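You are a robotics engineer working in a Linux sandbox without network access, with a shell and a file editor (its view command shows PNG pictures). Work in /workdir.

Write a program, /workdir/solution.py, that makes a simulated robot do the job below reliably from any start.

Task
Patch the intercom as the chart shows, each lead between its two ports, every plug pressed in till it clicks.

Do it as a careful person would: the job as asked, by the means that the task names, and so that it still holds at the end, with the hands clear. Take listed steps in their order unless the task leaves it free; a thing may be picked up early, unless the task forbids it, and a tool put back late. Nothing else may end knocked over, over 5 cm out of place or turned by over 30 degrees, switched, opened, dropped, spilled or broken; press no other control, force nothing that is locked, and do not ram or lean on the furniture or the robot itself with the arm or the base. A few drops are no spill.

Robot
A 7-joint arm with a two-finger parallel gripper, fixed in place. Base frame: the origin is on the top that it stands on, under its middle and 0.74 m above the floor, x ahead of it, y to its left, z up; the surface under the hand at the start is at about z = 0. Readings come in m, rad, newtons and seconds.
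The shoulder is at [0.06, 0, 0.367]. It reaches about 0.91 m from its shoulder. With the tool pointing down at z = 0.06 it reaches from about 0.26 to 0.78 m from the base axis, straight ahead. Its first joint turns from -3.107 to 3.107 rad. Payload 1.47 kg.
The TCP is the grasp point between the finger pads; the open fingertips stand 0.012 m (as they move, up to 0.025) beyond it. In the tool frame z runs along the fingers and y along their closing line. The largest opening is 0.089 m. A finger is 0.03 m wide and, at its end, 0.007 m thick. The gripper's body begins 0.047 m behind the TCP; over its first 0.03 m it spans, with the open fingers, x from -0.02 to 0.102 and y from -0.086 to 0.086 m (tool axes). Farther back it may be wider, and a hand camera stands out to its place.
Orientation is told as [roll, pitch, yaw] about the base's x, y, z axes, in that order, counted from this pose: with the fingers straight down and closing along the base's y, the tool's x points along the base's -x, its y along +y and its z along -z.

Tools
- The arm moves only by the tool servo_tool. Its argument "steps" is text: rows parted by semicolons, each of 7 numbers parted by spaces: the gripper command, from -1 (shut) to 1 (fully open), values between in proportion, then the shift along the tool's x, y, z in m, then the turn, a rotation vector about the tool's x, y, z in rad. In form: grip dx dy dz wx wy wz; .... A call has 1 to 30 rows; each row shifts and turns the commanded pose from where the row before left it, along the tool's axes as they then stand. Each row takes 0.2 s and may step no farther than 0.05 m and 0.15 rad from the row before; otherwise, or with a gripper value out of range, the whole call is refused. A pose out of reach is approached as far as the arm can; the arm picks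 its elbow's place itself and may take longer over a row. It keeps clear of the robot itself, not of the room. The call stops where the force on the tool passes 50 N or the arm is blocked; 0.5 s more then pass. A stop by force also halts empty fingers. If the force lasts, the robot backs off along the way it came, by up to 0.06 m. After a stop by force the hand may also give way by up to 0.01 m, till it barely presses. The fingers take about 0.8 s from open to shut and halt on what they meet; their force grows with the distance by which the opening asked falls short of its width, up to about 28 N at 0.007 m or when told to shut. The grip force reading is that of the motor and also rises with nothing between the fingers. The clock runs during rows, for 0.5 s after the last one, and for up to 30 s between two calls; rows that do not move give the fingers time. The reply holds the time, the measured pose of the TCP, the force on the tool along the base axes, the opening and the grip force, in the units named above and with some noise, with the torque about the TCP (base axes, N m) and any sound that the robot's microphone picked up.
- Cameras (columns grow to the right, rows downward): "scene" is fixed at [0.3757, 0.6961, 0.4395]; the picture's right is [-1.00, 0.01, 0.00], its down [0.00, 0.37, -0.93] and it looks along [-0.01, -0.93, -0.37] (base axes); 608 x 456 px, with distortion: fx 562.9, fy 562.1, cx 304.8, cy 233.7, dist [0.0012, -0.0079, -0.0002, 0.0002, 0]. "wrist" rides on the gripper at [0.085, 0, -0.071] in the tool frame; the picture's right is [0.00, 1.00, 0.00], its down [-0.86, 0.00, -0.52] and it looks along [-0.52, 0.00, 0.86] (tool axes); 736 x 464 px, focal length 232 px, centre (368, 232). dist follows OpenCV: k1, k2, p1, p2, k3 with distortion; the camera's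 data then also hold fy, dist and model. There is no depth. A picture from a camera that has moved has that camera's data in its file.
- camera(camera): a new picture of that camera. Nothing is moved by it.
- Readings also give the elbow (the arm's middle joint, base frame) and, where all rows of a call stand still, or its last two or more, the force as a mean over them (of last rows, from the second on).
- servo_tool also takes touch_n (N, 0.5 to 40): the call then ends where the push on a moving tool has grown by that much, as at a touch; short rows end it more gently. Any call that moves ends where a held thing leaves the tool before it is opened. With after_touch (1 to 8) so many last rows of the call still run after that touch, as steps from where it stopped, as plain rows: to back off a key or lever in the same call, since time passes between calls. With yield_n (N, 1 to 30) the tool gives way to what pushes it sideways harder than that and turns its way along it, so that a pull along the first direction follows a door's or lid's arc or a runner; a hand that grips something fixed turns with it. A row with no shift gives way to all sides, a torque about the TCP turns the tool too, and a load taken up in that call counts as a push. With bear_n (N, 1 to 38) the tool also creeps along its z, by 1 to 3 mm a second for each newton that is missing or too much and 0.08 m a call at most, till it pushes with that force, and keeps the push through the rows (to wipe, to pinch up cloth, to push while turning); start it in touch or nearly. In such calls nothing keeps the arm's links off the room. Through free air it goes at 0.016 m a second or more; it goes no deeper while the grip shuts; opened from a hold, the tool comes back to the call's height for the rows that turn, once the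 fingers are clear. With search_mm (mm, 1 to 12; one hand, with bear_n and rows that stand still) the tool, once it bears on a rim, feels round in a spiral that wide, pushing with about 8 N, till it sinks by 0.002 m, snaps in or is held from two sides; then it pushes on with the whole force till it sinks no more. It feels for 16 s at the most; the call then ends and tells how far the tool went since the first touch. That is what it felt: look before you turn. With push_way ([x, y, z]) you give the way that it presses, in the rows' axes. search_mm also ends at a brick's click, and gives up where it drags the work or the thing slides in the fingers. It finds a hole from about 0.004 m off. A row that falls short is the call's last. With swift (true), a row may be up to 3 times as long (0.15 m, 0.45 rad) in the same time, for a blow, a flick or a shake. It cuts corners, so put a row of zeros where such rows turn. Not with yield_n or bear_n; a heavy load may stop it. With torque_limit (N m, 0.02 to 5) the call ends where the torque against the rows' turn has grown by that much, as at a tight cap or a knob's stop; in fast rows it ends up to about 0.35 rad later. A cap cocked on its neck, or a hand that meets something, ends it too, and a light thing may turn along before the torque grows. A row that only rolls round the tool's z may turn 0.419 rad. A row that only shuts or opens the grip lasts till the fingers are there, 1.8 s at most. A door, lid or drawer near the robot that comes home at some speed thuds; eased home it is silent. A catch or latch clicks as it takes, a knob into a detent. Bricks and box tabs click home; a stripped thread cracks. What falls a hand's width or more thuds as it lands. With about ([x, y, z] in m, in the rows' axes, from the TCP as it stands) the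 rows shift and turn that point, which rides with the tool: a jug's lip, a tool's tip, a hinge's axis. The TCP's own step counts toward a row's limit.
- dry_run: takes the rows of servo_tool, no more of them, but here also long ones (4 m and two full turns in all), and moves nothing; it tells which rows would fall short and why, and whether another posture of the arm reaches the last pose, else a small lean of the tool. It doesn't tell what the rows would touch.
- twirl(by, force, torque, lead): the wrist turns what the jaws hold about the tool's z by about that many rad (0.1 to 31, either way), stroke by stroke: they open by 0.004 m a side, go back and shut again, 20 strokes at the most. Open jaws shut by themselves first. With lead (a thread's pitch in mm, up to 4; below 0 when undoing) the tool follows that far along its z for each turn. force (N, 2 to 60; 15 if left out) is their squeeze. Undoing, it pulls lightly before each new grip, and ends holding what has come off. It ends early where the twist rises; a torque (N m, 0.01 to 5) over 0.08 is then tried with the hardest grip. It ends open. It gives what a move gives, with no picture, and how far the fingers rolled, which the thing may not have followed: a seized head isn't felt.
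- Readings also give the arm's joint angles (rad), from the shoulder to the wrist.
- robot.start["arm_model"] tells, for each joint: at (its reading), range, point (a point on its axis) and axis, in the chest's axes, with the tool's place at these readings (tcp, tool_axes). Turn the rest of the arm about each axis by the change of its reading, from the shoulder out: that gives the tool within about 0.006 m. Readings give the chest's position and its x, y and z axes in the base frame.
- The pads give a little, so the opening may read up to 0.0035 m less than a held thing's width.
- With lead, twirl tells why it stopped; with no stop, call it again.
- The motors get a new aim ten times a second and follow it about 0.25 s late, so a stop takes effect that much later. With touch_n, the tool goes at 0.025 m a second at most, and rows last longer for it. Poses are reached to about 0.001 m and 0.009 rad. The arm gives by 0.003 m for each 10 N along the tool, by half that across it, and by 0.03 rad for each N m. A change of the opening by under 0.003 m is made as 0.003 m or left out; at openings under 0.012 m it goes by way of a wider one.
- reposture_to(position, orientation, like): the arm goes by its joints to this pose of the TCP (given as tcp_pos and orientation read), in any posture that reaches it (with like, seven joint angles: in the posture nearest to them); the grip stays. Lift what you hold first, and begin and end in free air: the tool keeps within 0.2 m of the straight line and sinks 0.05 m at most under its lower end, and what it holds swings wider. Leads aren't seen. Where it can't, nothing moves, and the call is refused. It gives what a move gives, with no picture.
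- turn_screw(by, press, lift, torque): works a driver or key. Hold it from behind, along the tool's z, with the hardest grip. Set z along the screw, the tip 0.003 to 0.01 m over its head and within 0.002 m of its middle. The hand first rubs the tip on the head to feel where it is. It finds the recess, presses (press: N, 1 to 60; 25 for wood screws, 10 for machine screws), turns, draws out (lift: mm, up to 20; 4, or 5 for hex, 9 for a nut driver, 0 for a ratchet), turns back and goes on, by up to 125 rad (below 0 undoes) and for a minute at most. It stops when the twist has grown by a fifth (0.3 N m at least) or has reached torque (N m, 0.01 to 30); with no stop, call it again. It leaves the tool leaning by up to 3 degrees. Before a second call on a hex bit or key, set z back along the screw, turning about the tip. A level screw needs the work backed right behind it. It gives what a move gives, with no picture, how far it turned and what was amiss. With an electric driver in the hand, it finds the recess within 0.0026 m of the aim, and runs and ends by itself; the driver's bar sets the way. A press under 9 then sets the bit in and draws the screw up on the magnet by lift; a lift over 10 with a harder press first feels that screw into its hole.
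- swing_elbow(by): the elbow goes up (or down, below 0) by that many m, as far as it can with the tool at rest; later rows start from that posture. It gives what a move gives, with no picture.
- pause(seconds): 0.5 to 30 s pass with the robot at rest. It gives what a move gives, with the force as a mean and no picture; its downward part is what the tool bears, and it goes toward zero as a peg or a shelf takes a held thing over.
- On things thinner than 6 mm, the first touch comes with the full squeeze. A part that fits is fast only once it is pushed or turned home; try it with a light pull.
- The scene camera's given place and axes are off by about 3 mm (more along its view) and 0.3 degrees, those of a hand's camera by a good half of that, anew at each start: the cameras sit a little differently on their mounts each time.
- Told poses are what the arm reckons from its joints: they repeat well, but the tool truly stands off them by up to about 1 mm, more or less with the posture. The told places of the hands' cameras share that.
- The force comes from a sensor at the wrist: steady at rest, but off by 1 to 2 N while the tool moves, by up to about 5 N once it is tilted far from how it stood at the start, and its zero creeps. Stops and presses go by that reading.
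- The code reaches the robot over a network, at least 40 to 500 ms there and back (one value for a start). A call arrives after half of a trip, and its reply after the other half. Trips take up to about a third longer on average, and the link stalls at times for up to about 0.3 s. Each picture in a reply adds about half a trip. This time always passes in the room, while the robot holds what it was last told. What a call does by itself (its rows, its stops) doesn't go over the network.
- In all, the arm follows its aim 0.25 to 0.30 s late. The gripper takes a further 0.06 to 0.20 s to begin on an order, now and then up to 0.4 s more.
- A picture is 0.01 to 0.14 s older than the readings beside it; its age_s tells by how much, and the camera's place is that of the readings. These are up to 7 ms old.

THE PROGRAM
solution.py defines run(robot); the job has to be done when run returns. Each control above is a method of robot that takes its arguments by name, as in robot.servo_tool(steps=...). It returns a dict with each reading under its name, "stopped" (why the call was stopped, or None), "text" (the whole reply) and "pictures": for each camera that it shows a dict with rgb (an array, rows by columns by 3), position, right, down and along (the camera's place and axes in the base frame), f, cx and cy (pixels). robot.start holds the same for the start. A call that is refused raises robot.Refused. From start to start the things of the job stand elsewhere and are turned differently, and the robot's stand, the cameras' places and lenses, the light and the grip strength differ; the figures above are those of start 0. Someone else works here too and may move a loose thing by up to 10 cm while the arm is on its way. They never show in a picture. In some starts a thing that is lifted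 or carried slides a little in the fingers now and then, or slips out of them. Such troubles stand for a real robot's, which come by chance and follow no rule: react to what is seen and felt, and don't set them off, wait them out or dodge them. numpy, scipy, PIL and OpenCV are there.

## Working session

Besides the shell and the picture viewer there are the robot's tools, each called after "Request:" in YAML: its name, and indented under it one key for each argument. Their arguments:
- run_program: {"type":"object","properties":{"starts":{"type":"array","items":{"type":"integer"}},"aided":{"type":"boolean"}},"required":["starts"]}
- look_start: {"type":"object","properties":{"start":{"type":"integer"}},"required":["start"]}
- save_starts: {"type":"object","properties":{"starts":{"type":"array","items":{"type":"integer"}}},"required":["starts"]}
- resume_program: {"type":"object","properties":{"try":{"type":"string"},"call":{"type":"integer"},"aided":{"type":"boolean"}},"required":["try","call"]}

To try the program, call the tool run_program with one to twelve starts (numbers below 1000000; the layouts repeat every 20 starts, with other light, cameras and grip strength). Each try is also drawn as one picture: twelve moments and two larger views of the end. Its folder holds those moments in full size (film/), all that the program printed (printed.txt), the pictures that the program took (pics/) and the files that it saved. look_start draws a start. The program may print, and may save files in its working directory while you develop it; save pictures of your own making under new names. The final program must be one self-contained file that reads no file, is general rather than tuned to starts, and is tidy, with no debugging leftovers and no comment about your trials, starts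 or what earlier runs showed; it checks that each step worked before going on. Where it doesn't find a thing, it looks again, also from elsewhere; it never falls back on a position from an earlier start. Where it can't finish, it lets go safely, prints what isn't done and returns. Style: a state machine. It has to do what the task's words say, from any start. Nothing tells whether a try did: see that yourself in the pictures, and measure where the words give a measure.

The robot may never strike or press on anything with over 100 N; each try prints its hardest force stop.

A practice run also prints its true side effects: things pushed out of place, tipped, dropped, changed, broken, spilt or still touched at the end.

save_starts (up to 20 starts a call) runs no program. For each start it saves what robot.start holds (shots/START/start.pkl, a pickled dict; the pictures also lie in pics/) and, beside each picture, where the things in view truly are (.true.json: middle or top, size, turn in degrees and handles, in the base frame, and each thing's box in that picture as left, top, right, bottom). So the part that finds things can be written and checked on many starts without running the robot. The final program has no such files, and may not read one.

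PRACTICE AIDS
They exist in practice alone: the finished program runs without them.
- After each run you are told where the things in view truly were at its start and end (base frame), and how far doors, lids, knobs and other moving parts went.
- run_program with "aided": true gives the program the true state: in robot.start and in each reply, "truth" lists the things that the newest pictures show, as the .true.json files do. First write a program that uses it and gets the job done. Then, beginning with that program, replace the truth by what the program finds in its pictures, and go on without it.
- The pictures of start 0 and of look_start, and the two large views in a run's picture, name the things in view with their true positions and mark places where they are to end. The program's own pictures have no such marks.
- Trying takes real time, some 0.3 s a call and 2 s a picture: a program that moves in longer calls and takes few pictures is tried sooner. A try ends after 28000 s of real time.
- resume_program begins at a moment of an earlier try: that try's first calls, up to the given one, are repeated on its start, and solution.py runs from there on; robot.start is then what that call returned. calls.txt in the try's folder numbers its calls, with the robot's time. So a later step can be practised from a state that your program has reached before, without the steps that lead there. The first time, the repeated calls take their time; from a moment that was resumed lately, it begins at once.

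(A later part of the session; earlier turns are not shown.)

```bash
cd /workdir && cat src/g_plans.py src/h_moves.py
```

```text
# -------------------------------------------------------------------------------------------- plans

GRIP_DEPTH = 0.017
DETOUR_COST = 2.0
SEATED_GAP = 0.0015
UPRIGHT_SLANTS = (0.04, -0.04, 0.1, -0.1, 0.16, -0.16, 0.22, -0.22, 0.28, -0.28, 0.34, -0.34, 0.4)
WALL_BITE = 0.010
FLATTEST_AT_WALL = 1.15


class Grasp:
    """A way to take hold: the tool's pose and the opening on the way there.

    On a plug, `grip` is the grip to expect. On its cable, the plug is `trailing` far off, along the way `toward`."""

    def __init__(self, position, axes, opening, grip=None):
        self.pose, self.opening, self.grip = (position, axes), opening, grip
        self.plug = self.spot = self.toward = None
        self.trailing = 0.0
        self.near = position - 0.035 * axes[:, 2], axes
        self.hover = self.near[0] + 0.03 * UP, axes


def feasible(site, grasps):
    """Whether the hand can come down to each grasp and rise from it again."""
    positions, tools = stacked(grasp.pose for grasp in grasps)
    good = np.ones(len(grasps), bool)
    for opening in {grasp.opening for grasp in grasps}:
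        for back, up in ((0, 0), (0.015, 0), (0.035, 0), (0.035, 0.03), (0.035, 0.08), (0, 0.04), (0, 0.09)):
            rows = np.flatnonzero(good & [grasp.opening == opening for grasp in grasps])
            if len(rows):
                good[rows] = site.clearance(positions[rows] - back * tools[rows, :, 2] + up * UP, tools[rows], hand_cloud(opening)) >= 0
    for back, up in ((0, 0), (0.035, 0.03), (0, 0.1)):
        rows = np.flatnonzero(good)
        if len(rows):
            good[rows] = site.reachable(positions[rows] - back * tools[rows, :, 2] + up * UP, tools[rows], 0.06)[0]
    return good


def practicable(site, options):
    """The cheapest of the (cost, grasp) options that are feasible."""
    options, found = sorted(options, key=lambda option: option[0]), []
    for first in range(0, len(options), 100):
        if len(found) < 25:
            chunk = options[first:first + 100]
            found += itertools.compress(chunk, feasible(site, [grasp for _, grasp in chunk]))
    return found


def in_the_way(grasp, own, others):
    """The cost of the points of leads that would be under a finger or caught between the two."""
    count = 0
    for points, free, weight in ((own, 0.007, 1), (others, 0, 2)):
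        x, y, z = ((points - grasp.pose[0]) @ grasp.pose[1]).T
        count += weight * np.sum((np.abs(x) < FINGER_HALF_WIDTH + 0.002) & (z < FINGER_REACH + 0.002) & (z > -0.04)
                                 & (np.abs(y) < grasp.opening / 2 + 0.008) & (np.abs(y) >= free))
    return min(0.1 * count, 1.5) + 0.004 * count


def split(found, colour, plug):
    """The points of a lead, without those of the plug, and the points of all other leads."""
    others = np.vstack([points for name, points in found.items() if name != colour])
    return found[colour][plug.block.distance(found[colour]) > 0.005], others[plug.block.distance(others) > 0.001]


def plug_grasps(site, key, plug, own, others):
    """Grasps from above on the rear of a plug's body, each with its cost; dear if the plug cannot go on to its port from it.

    The fingers square up a skew or a roll as they shut, or else when the plug is turned in them."""
    @functools.lru_cache
    def seats(pivot, wide, side):
        return bool(seatings(site, key, Grip((pivot, GRIP_DEPTH), 0, wide, side)))

    options = []
    for yaw, lean, tilt in grid(bearing(plug.nose) + np.arange(32) * np.pi / 16, (0, -0.3, 0.3, -0.55, 0.55), (0, -0.15, 0.15, -0.3, 0.3)):
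        axes = pointing_down(yaw, lean) @ turn([tilt, 0, 0])
        (ahead, skew, down), faces = plug.nose @ axes, np.abs(axes[:, 1] @ plug.axes[:, :2])
        if abs(skew) > 0.21:
            continue
        slant, side, wide = np.arctan2(ahead, down), 1 if ahead > 0 else -1, bool(faces[0] > faces[1])
        pivot = side * np.clip(0.006 + 0.03 * side * lean, -0.01, 0.01)
        grip = Grip((pivot, GRIP_DEPTH), slant, wide, side)
        cost = 1.5 * abs(skew) + 0.8 * faces.min() + abs(tilt) + 0.5 * abs(lean) + 3 * max(abs(slant) - 1.6, 0)
        cost += 0.05 * abs(site.chain.roll(plug.middle, axes)) + DETOUR_COST * (not seats(pivot, wide, side))
        for opening, shallower in grid((0.03, 0.023), (0, 0.002, 0.004, 0.006)):
            held = grip.moved(shallower * UP)
            grasp = Grasp(plug.middle - axes @ held.plug().middle, axes, opening, held)
            grasp.spot = plug.middle
            options.append((cost + 35 * (0.03 - opening) + 80 * shallower + in_the_way(grasp, own, others), grasp))
    return practicable(site, options)


def pinch(site, point, axes, opening):
    """The grasp with the fingertips round a point of a cable, as far as what is under it allows."""
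    ground = max([0] + [box.height + 0.002 for box in site.boxes if box.distance(point * [1, 1, 0] + box.height * UP) < 0.012])
    corner = axes @ [-np.clip(10 * axes[2, 0], -1, 1) * (FINGER_HALF_WIDTH - 0.005), 0, FINGER_REACH]
    height = max(point[2] - 0.01, ground + 0.0003 + abs(axes[2, 1]) * (opening / 2 + 0.007)) + 0.005 * abs(axes[2, 0])
    return Grasp(np.array([*point[:2], height]) - corner, axes, opening)


def cable_grasps(site, colour, plug, own, others):
    """Grasps on a plug's cable, by which it can be drawn elsewhere; each with its cost."""
    manners = np.vstack([grid((0, -0.3, 0.3, -0.55, 0.55), [0], [0]), grid((-0.55, 0.55), (-0.6, 0.6), [0]), grid([0], [0], (-0.4, 0.4))])
    options = []
    for point, length, way in along_cable(plug, own):
        piece, aloft = own[np.linalg.norm(own - point, axis=1) < 0.011], bool(point[2] > 0.02)
        if len(piece) < 6 or not 0.01 < length < 0.21 or any(block.distance(point) < 0.05 for block in site.seated_blocks(colour)):
            continue
        spread, ways = np.linalg.eigh(np.cov(piece.T))
        along = ways[:, 2] * np.copysign(1, ways[:, 2] @ way)
        for yaw, (lean, skew, tilt) in itertools.product(bearing(along) + np.array([0, np.pi]), manners):
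            axes = pointing_down(yaw + skew, lean) @ turn([tilt, 0, 0])
            if spread[2] > 2.5 * spread[1] and abs(along @ axes[:, 2]) < 0.72 and (aloft or not tilt):
                grasp = pinch(site, piece.mean(0), axes, 0.018 + 0.008 * aloft)
                grasp.spot, grasp.toward, grasp.trailing = point, along, length
                options.append((DETOUR_COST + 1.5 + axes[2, 2] + 0.5 * abs(skew) + 9 * abs(length - 0.02)
                                + 0.05 * abs(site.chain.roll(*grasp.pose)) + in_the_way(grasp, own, others), grasp))
    return practicable(site, options)


def resting_places(site, views, now, port, tail, length, reach, earlier):
    """Plugs as they could lie on open table, the handiest first, and rather not where they were laid earlier.

    They head away from `tail`, where the cable comes from: about `length` from it and at most `reach`."""
    polar = grid(np.arange(0.24, 0.62, 0.025), np.arange(-2.0, 2.0, 0.07))
    spots = site.chain.foot + polar[:, :1] * np.array([heading(angle) for angle in polar[:, 1]]) + BODY_HALF[1] * UP
    solid = site.boxes + STAND + site.chart_blocks() + [Block(site.between_boxes(), site.boxes[0].axes, [0.1, 0.135, 1])]
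    room = np.min([block.distance(spots * [1, 1, 0] + min(block.middle[2], 0.1) * UP) for block in solid], 0)
    kept = (room > 0.05) & (np.linalg.norm(spots - tail, axis=1) < reach) & (np.linalg.norm(spots - port, axis=1) < 0.5)
    spots = spots[kept]
    costs = 0.6 * np.linalg.norm(spots - now.middle, axis=1) + 0.4 * np.linalg.norm(spots - port, axis=1)
    costs += 0.3 * busy(views, site, spots, 0.045) + 1.5 * np.maximum(length - np.linalg.norm(spots - tail, axis=1), 0)
    costs += 1.5 * np.maximum(0.3 - polar[kept, 0], 0) + 2 * np.maximum(0.09 - room[kept], 0)
    costs += sum(0.3 * np.maximum(1 - np.linalg.norm(spots - other, axis=1) / 0.15, 0) for other in earlier)
    for spot in spots[np.argsort(costs)[:60]]:
        axes = lying_axes(bearing(spot - tail))
        yield Plug(spot - BODY_MIDDLE * axes[:, 2], axes)


def laying_pose(held, place):
    """The tool's pose at which a held plug is just over the table at a place, and as level as it can be."""
    forward = np.sign(held.nose[0]) if abs(held.nose[0]) > 0.3 else 1
    axes = pointing_down(bearing(forward * place.nose), forward * np.clip(np.arccos(held.nose[2]) - np.pi / 2, -0.5, 0.3))
    lowest = (cloud_with(held)[0] @ axes[2]).min()
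    return at_height((place.middle - axes @ held.middle, axes), 0.001 - lowest)


def seated_plug(site, key):
    box = site.boxes[key[0]]
    return Plug(box.ports[key[1]] + SEATED_GAP * UP, np.column_stack([box.axes[:, 1], box.axes[:, 0], -UP]))


def seating_pose(site, key, grip, yaw):
    """The tool's pose at which the held plug is home in a port."""
    axes = pointing_down(yaw, grip.slant)
    return seated_plug(site, key).origin - axes @ grip.plug().origin, axes


def seatings(site, key, grip, slants=UPRIGHT_SLANTS):
    """The (slant, yaw) at which the hand can bring a plug home in a port, the most upright first."""
    yaws = site.boxes[key[0]].pose[2] + np.array([0, np.pi]) + (0 if grip.wide else np.pi / 2)
    options = list(itertools.product(slants, yaws))
    positions, tools = stacked(seating_pose(site, key, grip.at(slant), yaw) for slant, yaw in options)
    good = np.all([site.clearance(positions + up * UP, tools, hand_cloud(0.024)) >= 0 for up in (0, 0.03, 0.07)], 0)
    for up in (-0.006, 0.04, 0.12):
        good &= site.reachable(positions + up * UP, tools, 0.03)[0]
    return list(itertools.compress(options, good))


class Pivot:
    """A place on a box's wall against which the hand turns the plug in its fingers, from one slant to another.

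    The hand leans over the box while the plug would otherwise meet the wall too squarely; `last` is the plug's angle
    to the wall in the end."""

    def __init__(self, spot, inward, first, goal, last):
        self.spot, self.inward, self.side = spot, inward, np.sign(first - goal)
        first, goal = self.side * first, self.side * goal
        self.slants = goal, max(first - 0.4, goal + 0.1)
        self.leans = goal - last, max(goal - last, first - FLATTEST_AT_WALL)

    def pose(self, grip, press):
        """The tool's pose with the nose's lip `press` beyond the wall; a flat plug starts lower, as its lip may ride up."""
        lean = np.interp(self.side * grip.slant, self.slants, self.leans)
        lower = np.interp(self.side * grip.slant - lean, (0.75, FLATTEST_AT_WALL), (0, 0.006))
        axes = pointing_down(bearing(self.side * self.inward), self.side * lean)
        return self.spot + press * self.inward - lower * UP - axes @ grip.lip(self.side), axes

    def beyond(self, grip, position, axes):
        """How far the lip is beyond the wall with the tool at a pose."""
        return (position + axes @ grip.lip(self.side) - self.spot) @ self.inward

    def slant_felt(self, grip, position, axes):
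        """The plug's slant, if its lip touches the wall with the tool at this pose."""
        slants = np.arcsin(-axes[2, 0]) + self.side * np.linspace(-0.4, 1.4, 91)
        return float(np.interp(0, [self.beyond(grip.at(slant), position, axes) for slant in slants], slants))


def pivots(site, views, grip, goal, start, key, anchor, failed):
    """Places at which the plug can be turned to the goal slant, the handiest first."""
    roll, port, options = site.chain.roll, site.boxes[key[0]].ports[key[1]], []
    final = roll(*stacked(seating_pose(site, key, grip.at(goal), yaw) for _, yaw in seatings(site, key, grip, [goal])))
    side = np.sign(grip.slant - goal)
    for box in site.boxes:
        for axis, way, last in itertools.product((0, 1), (-1, 1), {0.04, max(side * goal, 0.04)}):
            outward, reach = way * box.axes[:, axis], box.half[1 - axis] - 0.013
            inner = axis == 0 and outward @ (site.between_boxes() - box.middle) > 0
            for along in np.linspace(-reach, reach, 2 * int(reach / 0.015) + 1):
                spot = box.middle + box.half[axis] * outward + along * box.axes[:, 1 - axis] + (box.half[2] - WALL_BITE) * UP
                place = Pivot(spot, -outward, grip.slant, goal, last)
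                there = roll(*place.pose(grip.at(goal), 0))
                turning = abs(there - roll(*start)) + np.abs(final - there).min()
                if anchor is None or np.linalg.norm(spot - anchor) < TETHER - 0.03:
                    options.append((0.2 * inner + np.linalg.norm(spot - port) + np.linalg.norm(spot - start[0]) + 0.05 * turning
                                    + 0.3 * sum(np.linalg.norm(spot - other) < 0.035 for other in failed) + 0.1 * last, place))
    edges = np.array([place.spot + (WALL_BITE + 0.001) * UP for _, place in options])
    order = np.argsort([cost for cost, _ in options] + 0.2 * busy(views, site, edges, 0.02))
    for chunk in np.array_split(order, 1 + len(order) // 15):
        places = [options[index][1] for index in chunk]
        good = np.ones(len(places), bool)
        for done, press, up in ((0, -0.01, 0), (0, -0.01, 0.05), (0, -0.01, 0.11), (0.25, 0.003, 0.002), (0.6, 0.003, 0.002),
                                (1, 0.004, 0), (1, -0.008, 0.05)):
            now = grip.at(grip.slant + done * (goal - grip.slant))
            positions, tools = stacked(place.pose(now, press) for place in places)
            good &= site.clearance(positions + up * UP, tools, cloud_with(now.plug()) if press < 0 else hand_cloud(0.016)) >= 0
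            good &= site.reachable(positions + up * UP, tools, 0.06)[0]
        yield from itertools.compress(places, good)


# ---------------------------------------------------------------------------------- moving and looking

SNAG_FORCE = 5


class Pilot:
    """Takes the hand about the site and takes pictures there."""

    def __init__(self, robot):
        self.arm = Arm(robot)
        self.site = Site(self.arm.chain)
        self.mount, self.white = np.zeros(6), None
        self.views = collections.deque(maxlen=8)

    def picture(self):
        view = self.arm.picture()
        view.remount(self.mount)
        if self.white is not None:
            view.sort_colours(self.white)
            if self.arm.grip > -1:
                self.views.append(view)
        return view

    def straighten(self, cloud):
        """Brings the elbow back on top, where it has wandered and the hand has room to sway."""
        arm, site = self.arm, self.site
        good, angles = site.reachable(*stacked([arm.aim]), 0.01)
        if good[0] and 0.35 < np.abs(angles[0] - arm.angles).max() < 4 and site.swing_is_clear([arm.angles, angles[0]], cloud, None):
            arm.reposture(arm.aim, angles[0])

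    def climb(self, height):
        """Straight up to a height; where a cable holds the hand, it gives way toward the pull and tries again."""
        arm = self.arm
        for _ in range(4):
            if height - arm.aim[0][2] < 0.003 or arm.follow([at_height(arm.aim, height)], touch_n=SNAG_FORCE):
                return True
            aside = arm.aim[0] + 0.025 * unit(arm.force * [1, 1, 0]), arm.aim[1]
            if not arm.felt_something():
                break
            if self.site.clearance(*stacked([aside]), hand_cloud(LOOKING_OPENING))[0] > 0:
                arm.follow([aside], touch_n=SNAG_FORCE)
        return False

    def travel(self, goal):
        """Takes the empty hand up out of the cables and by the joints to a pose; true if it got there."""
        arm = self.arm
        levels = self.site.levels(arm.aim, hand_cloud(LOOKING_OPENING), LOOPS)
        if len(levels) and levels[0] > arm.aim[0][2]:
            self.climb(levels[0] + 0.01)
        plan = self.site.swing(arm.angles, goal, LOOPS) or self.site.swing(arm.angles, goal, CABLES)
        if plan is None or not arm.swing(*plan):
            return False
        return np.linalg.norm(arm.aim[0] - goal[0]) < 0.004 or arm.follow([goal], step=0.02)

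    def carry(self, way, goal, cloud):
        """Takes what is held slowly along a way and down to a pose; true if it got there."""
        arm = self.arm
        for first in range(0, len(way), 14):
            if not arm.follow(way[first:first + 14], touch_n=SNAG_FORCE):
                return False
            self.straighten(cloud)
        return arm.follow([goal], touch_n=SNAG_FORCE)

    def retreat(self, way):
        """Goes back to the beginning of a way from where the hand has stopped on it."""
        arm = self.arm
        here = np.argmin([np.linalg.norm(position - arm.position) + 0.1 * np.linalg.norm(turn_between(axes, arm.axes)) for position, axes in way])
        arm.follow(way[:max(here, 1)][::-1], touch_n=2 * SNAG_FORCE)

    def look(self, target, distance, half_size, **wishes):
        """A picture of a target from the best place that the hand gets to, or None."""
        for goal in itertools.islice(self.site.viewpoints(target, distance, half_size, self.arm.aim, **wishes), 12):
            if self.travel(goal):
                return self.picture()
        return None

    def look_round(self, target, count, earlier=(), half_size=0.035):
        """Close pictures of a target from different sides."""
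        views = []
        for _ in range(count):
            view = self.look(target, 0.22, half_size, earlier=[view.position for view in [*earlier, *views]])
            views += [view] * (view is not None)
        return views

    def overview(self, bearings):
        """Pictures of the table from high up all round the robot."""
        arm = self.arm
        for angle in np.radians(sorted(bearings, reverse=bool(arm.position[1] > 0))):
            if self.travel((arm.chain.foot + 0.40 * heading(angle) + 0.36 * UP, pointing_down(angle, -0.35))):
                yield self.picture()
```

```bash
cd /workdir && sed -n 1,290p src/i_job.py
```

```text
# ------------------------------------------------------------------------------------------- the job

HOVER = 0.03
SUNK = 0.0055
UNPLUGGING_FORCE = 16


class State(enum.Enum):
    FIND_BOXES = enum.auto()
    MEASURE_BOXES = enum.auto()
    READ_CHART = enum.auto()
    CHOOSE = enum.auto()
    FIND_PLUG = enum.auto()
    UNPLUG = enum.auto()
    GRASP = enum.auto()
    MOVE_LEAD = enum.auto()
    STAND_UP = enum.auto()
    BRING = enum.auto()
    FEEL_LID = enum.auto()
    SWEEP = enum.auto()
    PRESS = enum.auto()
    SHOVE = enum.auto()
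    RELEASE = enum.auto()
    PUT_DOWN = enum.auto()
    INSPECT = enum.auto()
    DONE = enum.auto()


class Job(Pilot):
    """The state machine: each state is the method of its name, and returns the next state."""

    PATIENCE = 12

    def __init__(self, robot):
        super().__init__(robot)
        self.visits = collections.Counter()
        self.survey = []
        self.wiring = {}
        self.one_way = set()
        self.last_seen = {}
        self.attempts = collections.Counter()
        self.tried = collections.defaultdict(list)
        self.laid = collections.defaultdict(list)
        self.snags = collections.Counter()
        self.unplugged = collections.Counter()
        self.pops_looked_into = 0
        self.colour = self.port = self.grasps = self.taken = self.grip = self.load = None
        self.seating_axes = self.sweep_way = self.lid_view = None
        self.touched = []
        self.rounds = collections.Counter()
        self.mishaps = collections.Counter()

    def work(self):
        state = State.FIND_BOXES
        while state is not State.DONE:
            self.visits[state] += 1
            self.rounds[state] += 1
            state = getattr(self, state.name.lower())()

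    def open_ports(self):
        return {key: colour for key, colour in self.wiring.items() if key not in self.site.seated}

    def port_point(self, key=None):
        box, index = key or self.port
        return self.site.boxes[box].ports[index]

    def other_end(self):
        """The port in which the present lead's other plug is home, if it is."""
        return next((key for key, colour in self.site.seated.items() if colour == self.colour), None)

    def anchor(self):
        return None if self.other_end() is None else self.port_point(self.other_end())

    def holding(self):
        return self.arm.opening > 0.0115

    # ---- getting to know the site

    def find_boxes(self):
        rings = ((-66, -22, 22, 66), (-88, -44, 0, 44, 88), (-55, -11, 33, 77))
        if self.visits[State.FIND_BOXES] > len(rings):
            return State.DONE
        self.survey += self.overview(rings[self.visits[State.FIND_BOXES] - 1])
        boxes = find_boxes(self.survey) if self.survey else None
        if boxes is None:
            return State.FIND_BOXES
        lid = boxes[0].point(grid([0.012, 0.02], np.linspace(-0.12, 0.12, 20), [0.015]))
        self.white = np.median(np.vstack([view.sample(view.rgb, lid[None])[0][view.pick(view.clear, lid) > 0] for view in self.survey]), 0)
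        for view in self.survey:
            view.sort_colours(self.white)
        chart = find_chart(self.survey, boxes[1])
        if chart is None:
            return State.FIND_BOXES
        self.site.boxes, self.site.chart = boxes, chart
        self.arm.jaws(LOOKING_OPENING)
        return State.MEASURE_BOXES

    def measure_boxes(self):
        site, side = self.site, np.sign(self.arm.position[1]) or 1
        middle, facing = site.between_boxes() + 0.04 * UP, site.boxes[0].pose[2]
        views = [self.look(middle, 0.23, 0.09, yaw=facing + side * angle, toward=UP) for angle in (1.57, 0, -1.57, -2.9)]
        views = [view for view in views if view is not None]
        result = survey_boxes(views, site.boxes) if len(views) > 1 else None
        self.survey += views
        if result is None:
            return State.FIND_BOXES
        site.boxes, self.mount = result
        for view in self.survey:
            view.remount(self.mount)
        return State.READ_CHART

    def read_chart(self):
        site, visit = self.site, self.visits[State.READ_CHART]
        if visit > 1:
            left = (0.03, 0.15, -0.09, 0.03)[visit % 4]
            target = placed(site.chart[None], [on_chart(left, 0.11)])[0, 0]
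            view = self.look(target, 0.3, 0.1, yaw=site.chart[2] + (2.6, -2.6, 1.57, -1.57)[visit % 4],
                             toward=unit(UP - 0.7 * heading(site.chart[2])))
            self.survey += [view] * (view is not None)
        chart = find_chart(self.survey, site.boxes[1])
        wiring = None if chart is None else read_chart(self.survey, chart, site.boxes)
        if wiring is None:
            return State.READ_CHART if visit < 9 else State.DONE
        site.chart = chart
        self.wiring = {(box, port): colour for colour, ports in wiring.items() for box, port in enumerate(ports)}
        self.one_way = {key for key in self.wiring if not seatings(site, key, Grip((0.006, GRIP_DEPTH), 0, False, 1))}
        for colour in wiring:
            self.last_seen[colour] = plug_spots(self.survey, colour, site)[:1]
        self.views.extend(self.survey[:4])
        self.survey = []
        return State.CHOOSE

    # ---- getting hold of a plug

    def choose(self):
        """Takes the port to fill next.

        A begun lead is finished first. Those on the robot's side of the boxes, where its hand has least room, come
        before the others, and on each side the nearest. A lead begins at an awkward port if it has one, else at the nearer one."""
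        site = self.site
        left = {key: colour for key, colour in self.open_ports().items() if self.attempts[colour] < self.PATIENCE}
        if not left or self.arm.pops > self.pops_looked_into:
            return State.INSPECT
        middle, row = site.between_boxes(), site.boxes[0].axes[:, 1]
        aside = {colour: next(((spot - middle) @ row for spot in self.last_seen[colour]), 0.6) for colour in left.values()}

        def lead_cost(colour):
            far_side = aside[colour] * ((site.chain.foot - middle) @ row) < 0
            return abs(aside[colour]) + far_side + 4 * (self.attempts[colour] // 4) - 3 * (colour in site.seated.values())

        def port_cost(key):
            way = (self.last_seen[self.colour] or [middle])[0] - self.port_point(key)
            return abs(way @ row) + 0.3 * np.linalg.norm(way) - (key in self.one_way)

        self.colour = min(aside, key=lead_cost)
        self.port = min((key for key in left if left[key] == self.colour), key=port_cost)
        self.attempts[self.colour] += 1
        for record in (self.rounds, self.mishaps, self.touched):
            record.clear()
        stuck = self.attempts[self.colour] % 7 == 0 and self.other_end() is not None and self.unplugged[self.colour] < 2
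        return State.UNPLUG if stuck else State.FIND_PLUG

    def likely_spots(self):
        """Places where the lead's loose plugs may be, from ever wider looks."""
        site, colour, anchor = self.site, self.colour, self.anchor()
        middle, row = site.between_boxes(), site.boxes[0].axes[:, 1]
        for spot in self.last_seen[colour]:
            view = self.look(spot, 0.3, 0.08)
            yield from sorted(plug_spots([view], colour, site)[:3] if view else [], key=lambda seen: np.linalg.norm(seen - spot))
        for target in (middle + 0.2 * row, middle, middle - 0.2 * row) if anchor is not None else ():
            view = self.look(target, 0.33, 0.12)
            yield from plug_spots([view], colour, site)[:2] if view else []
        for view in self.overview((-80, -40, 0, 40, 80)):
            yield from plug_spots([view], colour, site)[:2]

    def locate_plugs(self):
        """The lead's loose plugs at the first likely spot that has any, and the views taken there."""
        site, colour, anchor = self.site, self.colour, self.anchor()
        visited = []
        for spot in self.likely_spots():
            if all(np.linalg.norm(spot - earlier) > 0.04 for earlier in visited) and (anchor is None or np.linalg.norm(spot - anchor) < 0.45):
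                visited.append(spot)
                views = [self.views[-1]]
                for count in (2, 1, 1):
                    views += self.look_round(spot, count, views)
                    for first in range(max(len(views) - 1, 1)):
                        plugs = find_plugs(views[first:], colour, site, spot)
                        if plugs:
                            self.last_seen[colour] = [plugs[0].middle]
                            return plugs, views[first:]
                    if not any(np.linalg.norm(other - spot) < 0.08 for other in plug_spots(views[-3:], colour, site)):
                        break
        self.last_seen[colour] = visited[:1]
        return [], []

    def find_plug(self):
        """Finds a loose plug of the lead, and decides whether it can be taken as it lies."""
        site, colour = self.site, self.colour
        plugs, views = self.locate_plugs()
        if not plugs:
            return State.CHOOSE
        found = clutter(views, site, plugs, plugs[0].middle, 0.1, 0.1)
        choices = [plug for plug in plugs if np.linalg.norm(plug.tip - self.port_point() + 0.007 * UP) < 0.009] or plugs
        options = []
        for plug in choices:
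            options += self.rated(plug, plug_grasps(site, self.port, plug, *split(found, colour, plug)))
        if min((cost for cost, _ in options), default=np.inf) > DETOUR_COST + 0.5:
            found = clutter(views, site, plugs, plugs[0].middle, 0.17, 0.2)
            for plug in choices:
                options += self.rated(plug, cable_grasps(site, colour, plug, *split(found, colour, plug)))
        options.sort(key=lambda option: option[0])
        self.grasps = [grasp for cost, grasp in options if cost < options[0][0] + 1]
        return State.GRASP if options else State.CHOOSE

    def unplug(self):
        """Pulls out the first plug of a lead whose second one cannot be got at, to draw the lead clear and begin anew."""
        site, key, nothing = self.site, self.other_end(), np.zeros((0, 3))
        self.unplugged[self.colour] += 1
        self.last_seen[self.colour], plug = [self.port_point(key)], seated_plug(site, key)
        del site.seated[key]
        self.grasps = [grasp for _, grasp in self.rated(plug, plug_grasps(site, key, plug, nothing, nothing))]
        return State.GRASP if self.grasps else State.FIND_PLUG

    def rated(self, plug, options):
        """Grasps for a plug, the dearer for each one at the same spot that has come to nothing."""
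        for cost, grasp in options:
            grasp.plug = plug
            yield cost + 1.3 * sum(np.linalg.norm(grasp.spot - earlier) < 0.012 for earlier in self.tried[self.colour]), grasp

    def still_there(self, plug):
        view = self.picture()
        across = np.linalg.svd(unit(plug.middle - view.position)[None])[2][1:]
        shift = shift_seen([view], self.colour, plug, self.site, across)
        return shift is not None and np.linalg.norm(shift) < 0.004

    def grasp(self):
        """Shuts the fingers by the first of the planned grasps that the hand gets to, and tells by their opening what they hold."""
        arm = self.arm
        grasp = next((grasp for grasp in self.grasps[:12] if self.travel(grasp.hover)), None)
        self.tried[self.colour].append((grasp or self.grasps[0]).spot)
        if grasp is None or grasp.grip is not None and not self.still_there(grasp.plug):
            return State.CHOOSE
        arm.set_jaws(grasp.opening)
        arm.follow([grasp.near, grasp.pose], step=0.004, touch_n=5)
        short, self.taken = (grasp.pose[0] - arm.position) @ arm.axes, grasp
        if np.linalg.norm(short) < 0.007:
            calm = arm.jaws(0)
            if grasp.grip is not None and calm and self.holding() and arm.opening < 0.0225:
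                self.grip = grasp.grip.moved(short)
                self.load = self.grip.plug()
                lifted = self.lift(UNPLUGGING_FORCE if grasp.plug.nose[2] < -0.9 else SNAG_FORCE)
                if not lifted or self.rounds[State.UNPLUG] or self.grip.pivot[1] > FINGER_REACH:
                    return State.MOVE_LEAD
                return State.STAND_UP
            if grasp.grip is None and 0.001 < arm.opening < 0.0225:
                self.load = Plug(np.array([0, 0, FINGER_REACH - 0.008]), arm.axes.T @ lying_axes(bearing(grasp.toward)))
                self.lift(SNAG_FORCE)
                return State.MOVE_LEAD
            arm.jaws(grasp.opening)
        arm.follow([(arm.aim[0] - 0.004 * arm.axes[:, 2], arm.aim[1])])
        arm.follow([grasp.near, grasp.hover], touch_n=SNAG_FORCE)
        arm.jaws(LOOKING_OPENING)
        return State.CHOOSE

    def lift(self, tug):
        """Raises what has just been grasped a little, with a force of up to `tug`; true if it came."""
        self.arm.shift(0.003 * UP)
        return self.arm.shift(0.015 * UP, step=0.005, touch_n=tug)

    def move_lead(self):
        """Takes a plug that cannot be stood up as it is held, or its cable, to open table."""
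        self.lay(self.load, self.taken.trailing, 0.3 if self.rounds[State.UNPLUG] else 0.16)
        return State.FIND_PLUG if self.rounds[State.MOVE_LEAD] + self.rounds[State.UNPLUG] < 2 else State.CHOOSE

    # ---- with something in the fingers

    def way_to(self, goals, cloud, extra_height=0.0):
        """The number of the first goal to which what is held can be carried, and the way; higher after a snag."""
        arm, anchor = self.arm, self.anchor()
        for tether in [None] if anchor is None else [anchor + 0.04 * UP, None]:
            for index, goal in enumerate(goals):
                way = self.site.carriage(arm.aim, goal, cloud, arm.angles[6], tether, extra_height + 0.04 * (self.snags[self.colour] % 3))
                if way is not None:
                    return index, way
        return None, None

    def carry_to(self, goals):
        """Takes the held plug to one of the goals, going back and trying anew where its lead catches; that goal's number or None."""
        cloud = cloud_with(self.grip.plug())
        for _ in range(2):
```

```bash
cd /workdir && sed -n 290,540p src/i_job.py; cat dev/dbg.py
```

```text
        for _ in range(2):
            index, way = self.way_to(goals, cloud)
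            if way is None or self.carry(way, goals[index], cloud):
                return index
            if not self.holding():
                break
            self.snags[self.colour] += 1
            self.retreat(way)
        return None

    def lay(self, held, trailing=0.0, draw=0.16):
        """Lays down what the fingers hold, given as a plug in the tool frame, and lets go of it.

        A pinched cable's plug is `trailing` far off; a lead with no end plugged in is drawn along by `draw`."""
        arm, site, anchor, cloud = self.arm, self.site, self.anchor(), cloud_with(held)
        now, slack = held.carried(arm.position, arm.axes), max(TETHER - 0.7 * trailing, 0.17)
        cable = ((now.middle - 0.12 * now.nose) * [1, 1, 0], draw, 1) if anchor is None else (anchor, slack, slack + 0.01)
        poses = (laying_pose(held, place) for place in resting_places(site, self.views, now, self.port_point(), *cable, self.laid[self.colour]))
        poses = itertools.islice((pose for pose in poses if feasible(site, [Grasp(*pose, LOOKING_OPENING)])[0]), 5)
        goals = [at_height(pose, pose[0][2] + 0.01) for pose in poses]
        index, way = self.way_to(goals, cloud, 0.6 * trailing)
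        if way is not None and not self.carry(way, goals[index], cloud):
            self.snags[self.colour] += 1
        if arm.opening > 0.001:
            drops = np.arange(0.002, 0.4, 0.002)
            free = site.clearance(*stacked((arm.aim[0] - drop * UP, arm.aim[1]) for drop in drops), cloud) > -0.001
            arm.shift(-0.002 * np.argmin(free) * UP, step=0.004, touch_n=3)
        self.last_seen[self.colour] = [held.carried(arm.position, arm.axes).middle]
        self.laid[self.colour] += self.last_seen[self.colour]
        self.let_go()

    def let_go(self):
        arm = self.arm
        arm.jaws(max(arm.opening + 0.008, 0.022))
        self.climb(arm.aim[0][2] + 0.06)
        arm.jaws(LOOKING_OPENING)

    def stand_up(self):
        """Turns the plug upright in the fingers by pushing its nose against a wall of a box."""
        arm, site, grip = self.arm, self.site, self.grip
        by_faces = arm.opening < 0.017
        grip.wide = arm.opening > 0.015 if by_faces else grip.wide
        slants = [slant for slant, _ in seatings(site, self.port, grip)]
        if not slants or self.rounds[State.STAND_UP] > 4 or not self.holding():
            return State.PUT_DOWN
        if min(abs(grip.slant - slant) for slant in slants) < 0.08 and abs(grip.slant) < abs(slants[0]) + 0.15:
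            return State.BRING if by_faces else State.PUT_DOWN
        goal = min(slants, key=lambda slant: abs(slant) + 0.1 * abs(slant - grip.slant))
        places = list(itertools.islice(pivots(site, self.views, grip, goal, arm.aim, self.port, self.anchor(), self.touched), 5))
        index = self.carry_to([(position + 0.03 * UP, axes) for position, axes in (place.pose(grip, -0.01) for place in places)])
        if index is None or not self.holding():
            return State.PUT_DOWN
        self.grip = fit_held(self.picture(), self.colour, [grip.slid(along) for along in np.arange(-0.008, 0.0081, 0.0005)]) or grip
        place, idle = places[index], arm.rest()
        self.touched.append(place.spot)
        if self.touch_wall(place, idle):
            self.turn_on_wall(place, goal, idle)
        away, axes = arm.position - 0.008 * place.inward, arm.aim[1]
        arm.follow([(away, axes), (away, axes), (away + 0.02 * UP, axes)], step=0.01)
        return State.STAND_UP

    def touch_wall(self, place, idle):
        """Brings the nose lightly to the wall and corrects the grip by where that is felt; true if it is about as expected."""
        arm, grip = self.arm, self.grip
        if not arm.follow([place.pose(grip, -0.009)], step=0.005, touch_n=4):
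            return False
        arm.follow([place.pose(grip, 0.012)], step=0.002, touch_n=2.5)
        for _ in range(4):
            if (idle - arm.rest()) @ place.inward > 1.5:
                early = -place.beyond(grip, arm.position, arm.axes)
                if abs(early) > 0.004 * self.rounds[State.STAND_UP]:
                    break
                sideways = abs((arm.axes @ grip.plug().nose) @ place.inward)
                self.grip = grip.moved(np.interp(sideways, (0.6, 0.9), (0.6, 1)) * early * place.inward @ arm.axes)
                self.grip = self.grip.at(place.slant_felt(self.grip, arm.position, arm.axes))
                return True
            arm.shift(0.0015 * place.inward)
        return False

    def turn_on_wall(self, place, goal, idle):
        """Loads the nose against the wall, then leads the hand round it; the arm's give is carried along."""
        arm, first = self.arm, place.side * (self.grip.slant - goal)
        for _ in range(20):
            left, push = place.side * (self.grip.slant - goal), (idle - arm.force) @ place.inward
            if left < 0.025 or push > 30:
                break
            give = (arm.aim[0] - arm.position) @ place.inward
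            if push < 8 and left > first - 0.06:
                arm.follow([place.pose(self.grip, give + min(0.004, 0.025 * left))], step=0.003)
            else:
                arm.follow([place.pose(self.grip.at(goal + place.side * max(left - 0.25, 0.25 * left - 0.01)), give)], step=0.003)
            self.grip = self.grip.at(place.slant_felt(self.grip, arm.position, arm.axes))
            if left - 0.01 < place.side * (self.grip.slant - goal) < 0.06:
                break

    def tip_at(self, point, axes=None):
        """The tool's pose at which the held plug's tip is at a point."""
        axes = self.seating_axes if axes is None else axes
        return point - axes @ self.grip.plug().tip, axes

    def bring(self):
        """Carries the upright plug to just over its port."""
        arm, grip = self.arm, self.grip
        options = []
        for slant, yaw in seatings(self.site, self.port, grip, grip.slant + np.array([0, 0.04, -0.04, 0.08, -0.08])):
            pose = self.tip_at(self.port_point() + HOVER * UP, pointing_down(yaw, slant))
            options.append((8 * abs(slant - grip.slant) + 0.1 * abs(arm.chain.roll(*pose) - arm.angles[6]), pose))
        goals = [pose for _, pose in sorted(options, key=lambda option: option[0])[:4]]
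        index = self.carry_to(goals) if self.rounds[State.BRING] <= 3 else None
        if index is None:
            return State.PUT_DOWN
        self.seating_axes = goals[index][1]
        return State.FEEL_LID

    def room_along(self, way, reach):
        """Whether the hand has room with the plug's tip on the lid, that far along a way from the port."""
        return self.site.clearance(*stacked([self.tip_at(self.port_point() + reach * way)]), hand_cloud(0.016))[0] > -0.002

    def feel_lid(self):
        """Sets the plug on the lid beside the port, where no cable shows, and so learns how it sits in the fingers."""
        arm, site, port = self.arm, self.site, self.port_point()
        hover = self.tip_at(port + HOVER * UP)
        arm.follow([at_height(arm.aim, hover[0][2]), hover], step=0.01)
        if not self.holding() or self.rounds[State.FEEL_LID] > 12 or self.rounds[State.PRESS] > 4 or self.mishaps["missed"] > 2:
            return State.PUT_DOWN
        view = self.lid_view = self.picture()
        ways = np.array([heading(site.boxes[self.port[0]].pose[2] + angle) for angle in np.arange(8) * np.pi / 4])
        costs = [0.3 * sum(np.linalg.norm(port - 0.016 * way - spot) < 0.014 for spot in self.touched[-3:])
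                 + 9 * (not self.room_along(way, -0.016)) + 0.2 * (not self.room_along(way, 0.02)) for way in ways]
        self.sweep_way = ways[np.argmin(busy([view], site, port - 0.016 * ways, 0.018) + costs)]
        start = port - 0.016 * self.sweep_way
        self.touched.append(start)
        if arm.follow([self.tip_at(start + HOVER * UP), self.tip_at(start + 0.012 * UP)], step=0.005, touch_n=4):
            arm.follow([self.tip_at(start - 0.014 * UP)], step=0.002, touch_n=3)
        slide = (arm.position + arm.axes @ self.grip.plug().tip - port)[2]
        self.grip = self.grip.slid(slide)
        if slide > 0.003:
            return State.FEEL_LID
        if self.mishaps["missed"]:
            seen = fit_held(view, self.colour, [self.grip.at(self.grip.slant + change) for change in np.arange(-0.6, 0.61, 0.02)])
            if seen is not None and abs(seen.slant - self.grip.slant) > 0.14:
                self.grip = seen
                return State.STAND_UP
        return State.SWEEP

    def sweep(self):
        """Slides the plug over the lid to its port; where a cable lies near, it first pushes that well away."""
        arm, port, way = self.arm, self.port_point(), self.sweep_way
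        crowded = busy([self.lid_view], self.site, port[None], 0.014)[0] > 0
        reach = next((reach for reach in (0.028, 0.02, 0.012) if self.room_along(way, reach)), 0)
        arm.follow([self.tip_at(port - 0.016 * way + 0.0002 * UP)] * 2)
        if crowded or self.mishaps["jammed"]:
            arm.follow([self.tip_at(port + reach * way + 0.0002 * UP)], step=0.004, touch_n=4)
            self.mishaps["crowded"] += crowded
            if crowded and self.mishaps["crowded"] < 3:
                return State.FEEL_LID
        return State.PRESS if arm.follow([self.tip_at(port + 0.0002 * UP)], step=0.004, touch_n=4) else State.FEEL_LID

    def press(self):
        """Sinks the nose into the port and pushes, giving way sideways, till it clicks."""
        arm, mouth = self.arm, self.tip_at(self.port_point())
        idle, clicks = arm.rest(), arm.clicks
        arm.follow([at_height(mouth, mouth[0][2] - 0.016)], step=0.002, touch_n=7)
        if mouth[0][2] - arm.position[2] < SUNK:
            arm.bear_down(12, search_mm=4)
        if arm.clicks == clicks and (mouth[0][2] - arm.position[2] < SUNK or not self.holding()):
            self.mishaps["missed"] += 1
            return State.FEEL_LID
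        for _ in range(20):
            force = arm.force - idle
            if arm.clicks > clicks or mouth[0][2] - arm.position[2] > 0.0155 or force[2] > 34:
                break
            down = 0.0015 if np.linalg.norm(force[:2]) < 4 else 0.0003
            arm.follow([(arm.aim[0] + np.clip(0.0006 * force, -0.002, 0.002) * [1, 1, 0] - down * UP, arm.aim[1])] * 3)
        if arm.clicks > clicks:
            return State.RELEASE
        self.mishaps["jammed"] += 1
        return State.SHOVE if self.mishaps["jammed"] % 2 == 0 else State.FEEL_LID

    def shove(self):
        """Lets go of a plug that stands in its port but slips in the fingers, and pushes it home by its shoulders."""
        arm, port, axes = self.arm, self.port_point(), self.seating_axes
        clicks, tips = arm.clicks, axes @ [self.grip.pivot[0], 0, FINGER_REACH]
        arm.follow([(arm.position, arm.aim[1])] * 2)
        arm.jaws(0.024)
        arm.follow([(port + 0.04 * UP - tips, axes)], step=0.005)
        arm.jaws(0.009)
        arm.follow([(port + 0.012 * UP - tips, axes)], step=0.001, touch_n=34)
        if arm.clicks > clicks:
            return State.RELEASE
        arm.follow([(port + 0.04 * UP - tips, axes)], step=0.005)
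        arm.jaws(0.026)
        self.grip = self.grip.moved((GRIP_DEPTH - self.grip.pivot[1]) * UP)
        arm.follow([self.tip_at(port - 0.008 * UP)], step=0.004, touch_n=5)
        arm.jaws(0)
        return State.FEEL_LID

    def release(self):
        """Lets go of the plug that has clicked, and reckons where the lead's other end has been dragged."""
        arm, colour, port = self.arm, self.colour, self.port_point()
        self.site.seated[self.port] = colour
        for record in (self.attempts, self.tried, self.laid, self.snags):
            record.pop(colour, None)
        self.last_seen[colour] = [(port + (spot - port) * min(1, 0.26 / np.linalg.norm(spot - port))) * [1, 1, 0]
                                  for spot in self.last_seen[colour]]
        arm.follow([(arm.position, arm.aim[1])] * 2)
        self.let_go()
        return State.CHOOSE

    def put_down(self):
        if self.holding():
            self.lay(self.grip.plug())
        else:
            self.last_seen[self.colour] = [self.arm.position * [1, 1, 0]]
            self.let_go()
        return State.CHOOSE

    # ---- checking the work

    def inspect(self):
        """Looks whether all the plugs that have clicked are still home."""
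        site = self.site
        self.pops_looked_into = self.arm.pops
        views = self.look_round(site.between_boxes() + 0.06 * UP, 4, half_size=0.07)
        for key, colour in list(site.seated.items()):
            rise = shift_seen(views, colour, seated_plug(site, key), site, UP[None]) if views else [0]
            if rise is None or rise[0] > 0.0035:
                del site.seated[key]
                self.last_seen[colour] = [self.port_point(key)]
        if self.visits[State.INSPECT] < 12 and any(self.attempts[colour] < self.PATIENCE for colour in self.open_ports().values()):
            return State.CHOOSE
        self.climb(0.28)
        return State.DONE


def run(robot):
    job = Job(robot)
    job.work()
    for (box, port), colour in job.open_ports().items():
        print(f"Not done: the {colour} lead is not in port {port + 1} (from the left) of the {job.site.boxes[box].name} box.")
    if not job.wiring:
        print("Not done: the boxes or the chart could not be made out, so nothing was patched.")


# ---- dev hooks
import pickle,time,traceback
np.set_printoptions(precision=3,suppress=True,linewidth=200)
LOG=open('log.txt','w',buffering=1)
G={'n':0,'truth':[],'calls':0,'state':''}
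def log(*a): print(*a,file=LOG)
def tplugs(col):
    out=[]
    for t in G['truth'] or []:
        if t['name']==col+' plug':
            y=np.radians(t['yaw']-90); ti=np.radians(t['tilt'])
            for s in (1,-1):
                n=s*np.sin(ti)*heading(y)-np.cos(ti)*UP
                out.append((np.array(t['centre'])+0.0105*n,n))
    return out
class Spy:
    def __init__(s,r): s.r=r; s.start=r.start; s.Refused=r.Refused
    def __getattr__(s,name):
        def f(**k):
            G['calls']+=1
            try: r=getattr(s.r,name)(**k)
            except s.r.Refused as e: G['calls']-=1; log('      REFUSED',name,str(e)[:200]); raise
            if name=='camera': G['pic']=r; G['truth']=r.get('truth')
            elif name!='dry_run':
                o={a:b for a,b in k.items() if a in('touch_n','bear_n','search_mm')}
                log(f"      #{G['calls']} {name[:6]} t{r['time']:.0f} n{k.get('steps','').count(';')+1}",o or '',np.array(r['tcp_pos']),'F',np.round(r['wrist_force'],1),'w',r['gripper_width'],'J',round(r['joint angles'][2],1),round(r['joint angles'][4],1),round(r['joint angles'][6],1),(r['stopped'] or '')[:110],r.get('heard') or '')
                if r.get('heard'): G.setdefault('heard',[]).append(str(r['heard'])[:5])
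            return r
        return f
_pic=Pilot.picture
def pic(self):
    v=_pic(self); r=G['pic']; d=dict(r['pictures']['wrist']); d['read']={k:x for k,x in self.arm.reply.items() if k not in('pictures','truth')}
    d.update(truth=r.get('truth'),mount=self.mount,white=self.white,boxes=[b.pose for b in self.site.boxes],chart=self.site.chart,seated=dict(self.site.seated),colour=self.colour)
    name=f"{G['n']:03d}_{G['state']}_{self.colour}"; pickle.dump(d,open(name+'.pkl','wb')); G['n']+=1; log('      pic',name); return v
Pilot.picture=pic
_fp=find_plugs
def find_plugs(views,colour,site,near):
    P=_fp(views,colour,site,near); T=tplugs(colour)
    if not P: log('   no plug near',near,'truth',[(o.round(3),n.round(2)) for o,n in T[::2]])
    for p in P:
        e=''
        if T: o,n=min(T,key=lambda t:np.linalg.norm(t[0]-p.origin)+.02*np.linalg.norm(t[1]-p.nose)); e=f"err {((p.origin-o)*1000).round(1)} {np.degrees(np.arccos(np.clip(n@p.nose,-1,1))):.0f}deg"
        log('   plug',p.middle,'nose',p.nose.round(2),'x.up',round(p.axes[2,0],2),e,np.round(p.info[0],1),np.round(p.info[1],1))
    return P
_fp_held=fit_held
def fit_held(view,colour,grips):
    g=_fp_held(view,colour,grips); T=tplugs(colour); e=''; grip=grips[len(grips)//2]
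    if T:
        pl=grip.plug().carried(view.tcp,view.tool)
        o,n=min(T,key=lambda t:np.linalg.norm(t[0]-pl.origin)+.05*np.linalg.norm(t[1]-pl.nose)); o=(o-view.tcp)@view.tool; n=n@view.tool
        e=f"true pv {((o-.019*n+.003*np.array([n[2],0,-n[0]]))*1000).round(1)} sl {np.arctan2(n[0],n[2]):.2f} tiperr {((grip.plug().tip-o-.014*n)*1000).round(1)}"
    log('   held',(grip.pivot*1000).round(1),round(grip.slant,2),'seen',None if g is None else f'{(g.pivot*1000).round(1)} {g.slant:.2f}',e); return g
_ss=shift_seen
def shift_seen(*a):
    r=_ss(*a); log('   shift',None if r is None else (r*1000).round(1)); return r
_pg=plug_grasps
def plug_grasps(*a):
    r=_pg(*a); b=sorted(r,key=lambda o:o[0])[:2]; log('   grasps',len(r),[(round(float(c),2),g.grip.slant,g.opening,g.grip.wide,g.style) for c,g in b]); return r
_sg=shifting_grasps
def shifting_grasps(*a):
    r=_sg(*a); b=sorted(r,key=lambda o:o[0])[:2]; log('   shifting',len(r),[(round(float(c),2),g.toward is None) for c,g in b]); return r
_rt=Site.carriage
def rt(self,start,goal,*a,**k):
    r=_rt(self,start,goal,*a,**k)
    if r is None: log('      no route',start[0],goal[0],round(float(yaw_of(goal[1])),2))
    return r
Site.carriage=rt
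_sw=Site.swing
def sw(self,start,goal,style,above):
    r=_sw(self,start,goal,style,above)
    if r is None: log('      no route (swing)',start,goal[0],round(float(yaw_of(goal[1])),2))
    return r
Site.swing=sw
_tw=Job.turn_on_wall
def tw(self,place,goal,idle):
    log('   wall',place.spot,'grip',(self.grip.pivot*1000).round(1),round(self.grip.slant,2),'goal',goal); _tw(self,place,goal,idle); log('   turned',round(self.grip.slant,2))
Job.turn_on_wall=tw
SHORT=dict(FIND_BOXES='B',MEASURE_BOXES='M',READ_CHART='C',CHOOSE='',FIND_PLUG='f',GRASP='g',MOVE_LEAD='m',STAND_UP='s',BRING='b',PRESS='p',SWEEP='w',SHOVE='V',RELEASE='R',PUT_DOWN='d',INSPECT='I',FEEL_LID='l',DEEPEN='D',UNPLUG='U')
def work(self):
    state=State.FIND_BOXES; trace=''; t0=time.time()
    if RESUME is not None:
        d=pickle.loads(bytes.fromhex(RESUME)); state=State[d.pop('state')]; s=d.pop('site'); self.arm.grip=d.pop('jaw')
        self.site.boxes=[Box(p,n) for p,n in zip(s[0],('room','exchange'))]; self.site.chart,self.site.seated=s[1:]
        g=d.pop('grip'); self.grip=g and Grip(*g); self.__dict__.update(d)
    try:
      while state is not State.DONE:
        self.visits[state]+=1; self.rounds[state]+=1; G['state']=state.name.lower()
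        log(f"== {state.name} {self.colour} {self.port} call {G['calls']} t {self.arm.reply['time']:.0f} real {time.time()-t0:.0f}")
        d={k:getattr(self,k) for k in('mount','white','wiring','hindered','one_way','unplugged','last_seen','attempts','colour','port','seating_axes')}
        d.update(state=state.name,jaw=self.arm.grip,site=([b.pose for b in self.site.boxes],self.site.chart,dict(self.site.seated)),grip=self.grip and (self.grip.pivot,self.grip.slant,self.grip.wide))
        pickle.dump(d,open(f"state_{G['calls']:04d}.st",'wb'))
        if state in(State.FIND_PLUG,State.UNPLUG): trace+=' '+self.colour[0].upper()+str(self.port[0])+':'
        trace+=SHORT.get(state.name,'?')
        if time.time()-t0>LIMIT or len(self.site.seated)>=STOP_AT and state is State.CHOOSE and STOP_AT<10: break
        state=getattr(self,state.name.lower())()
    except Exception: print(traceback.format_exc()[-900:])
    print(trace.replace('fgssblwpR','+'),'| seated',len(self.site.seated),f"t {self.arm.reply['time']:.0f} real {time.time()-t0:.0f}",collections.Counter(G.get('heard',[])))
Job.work=work
_run=run
def run(robot): Job(Spy(robot)).work()
```

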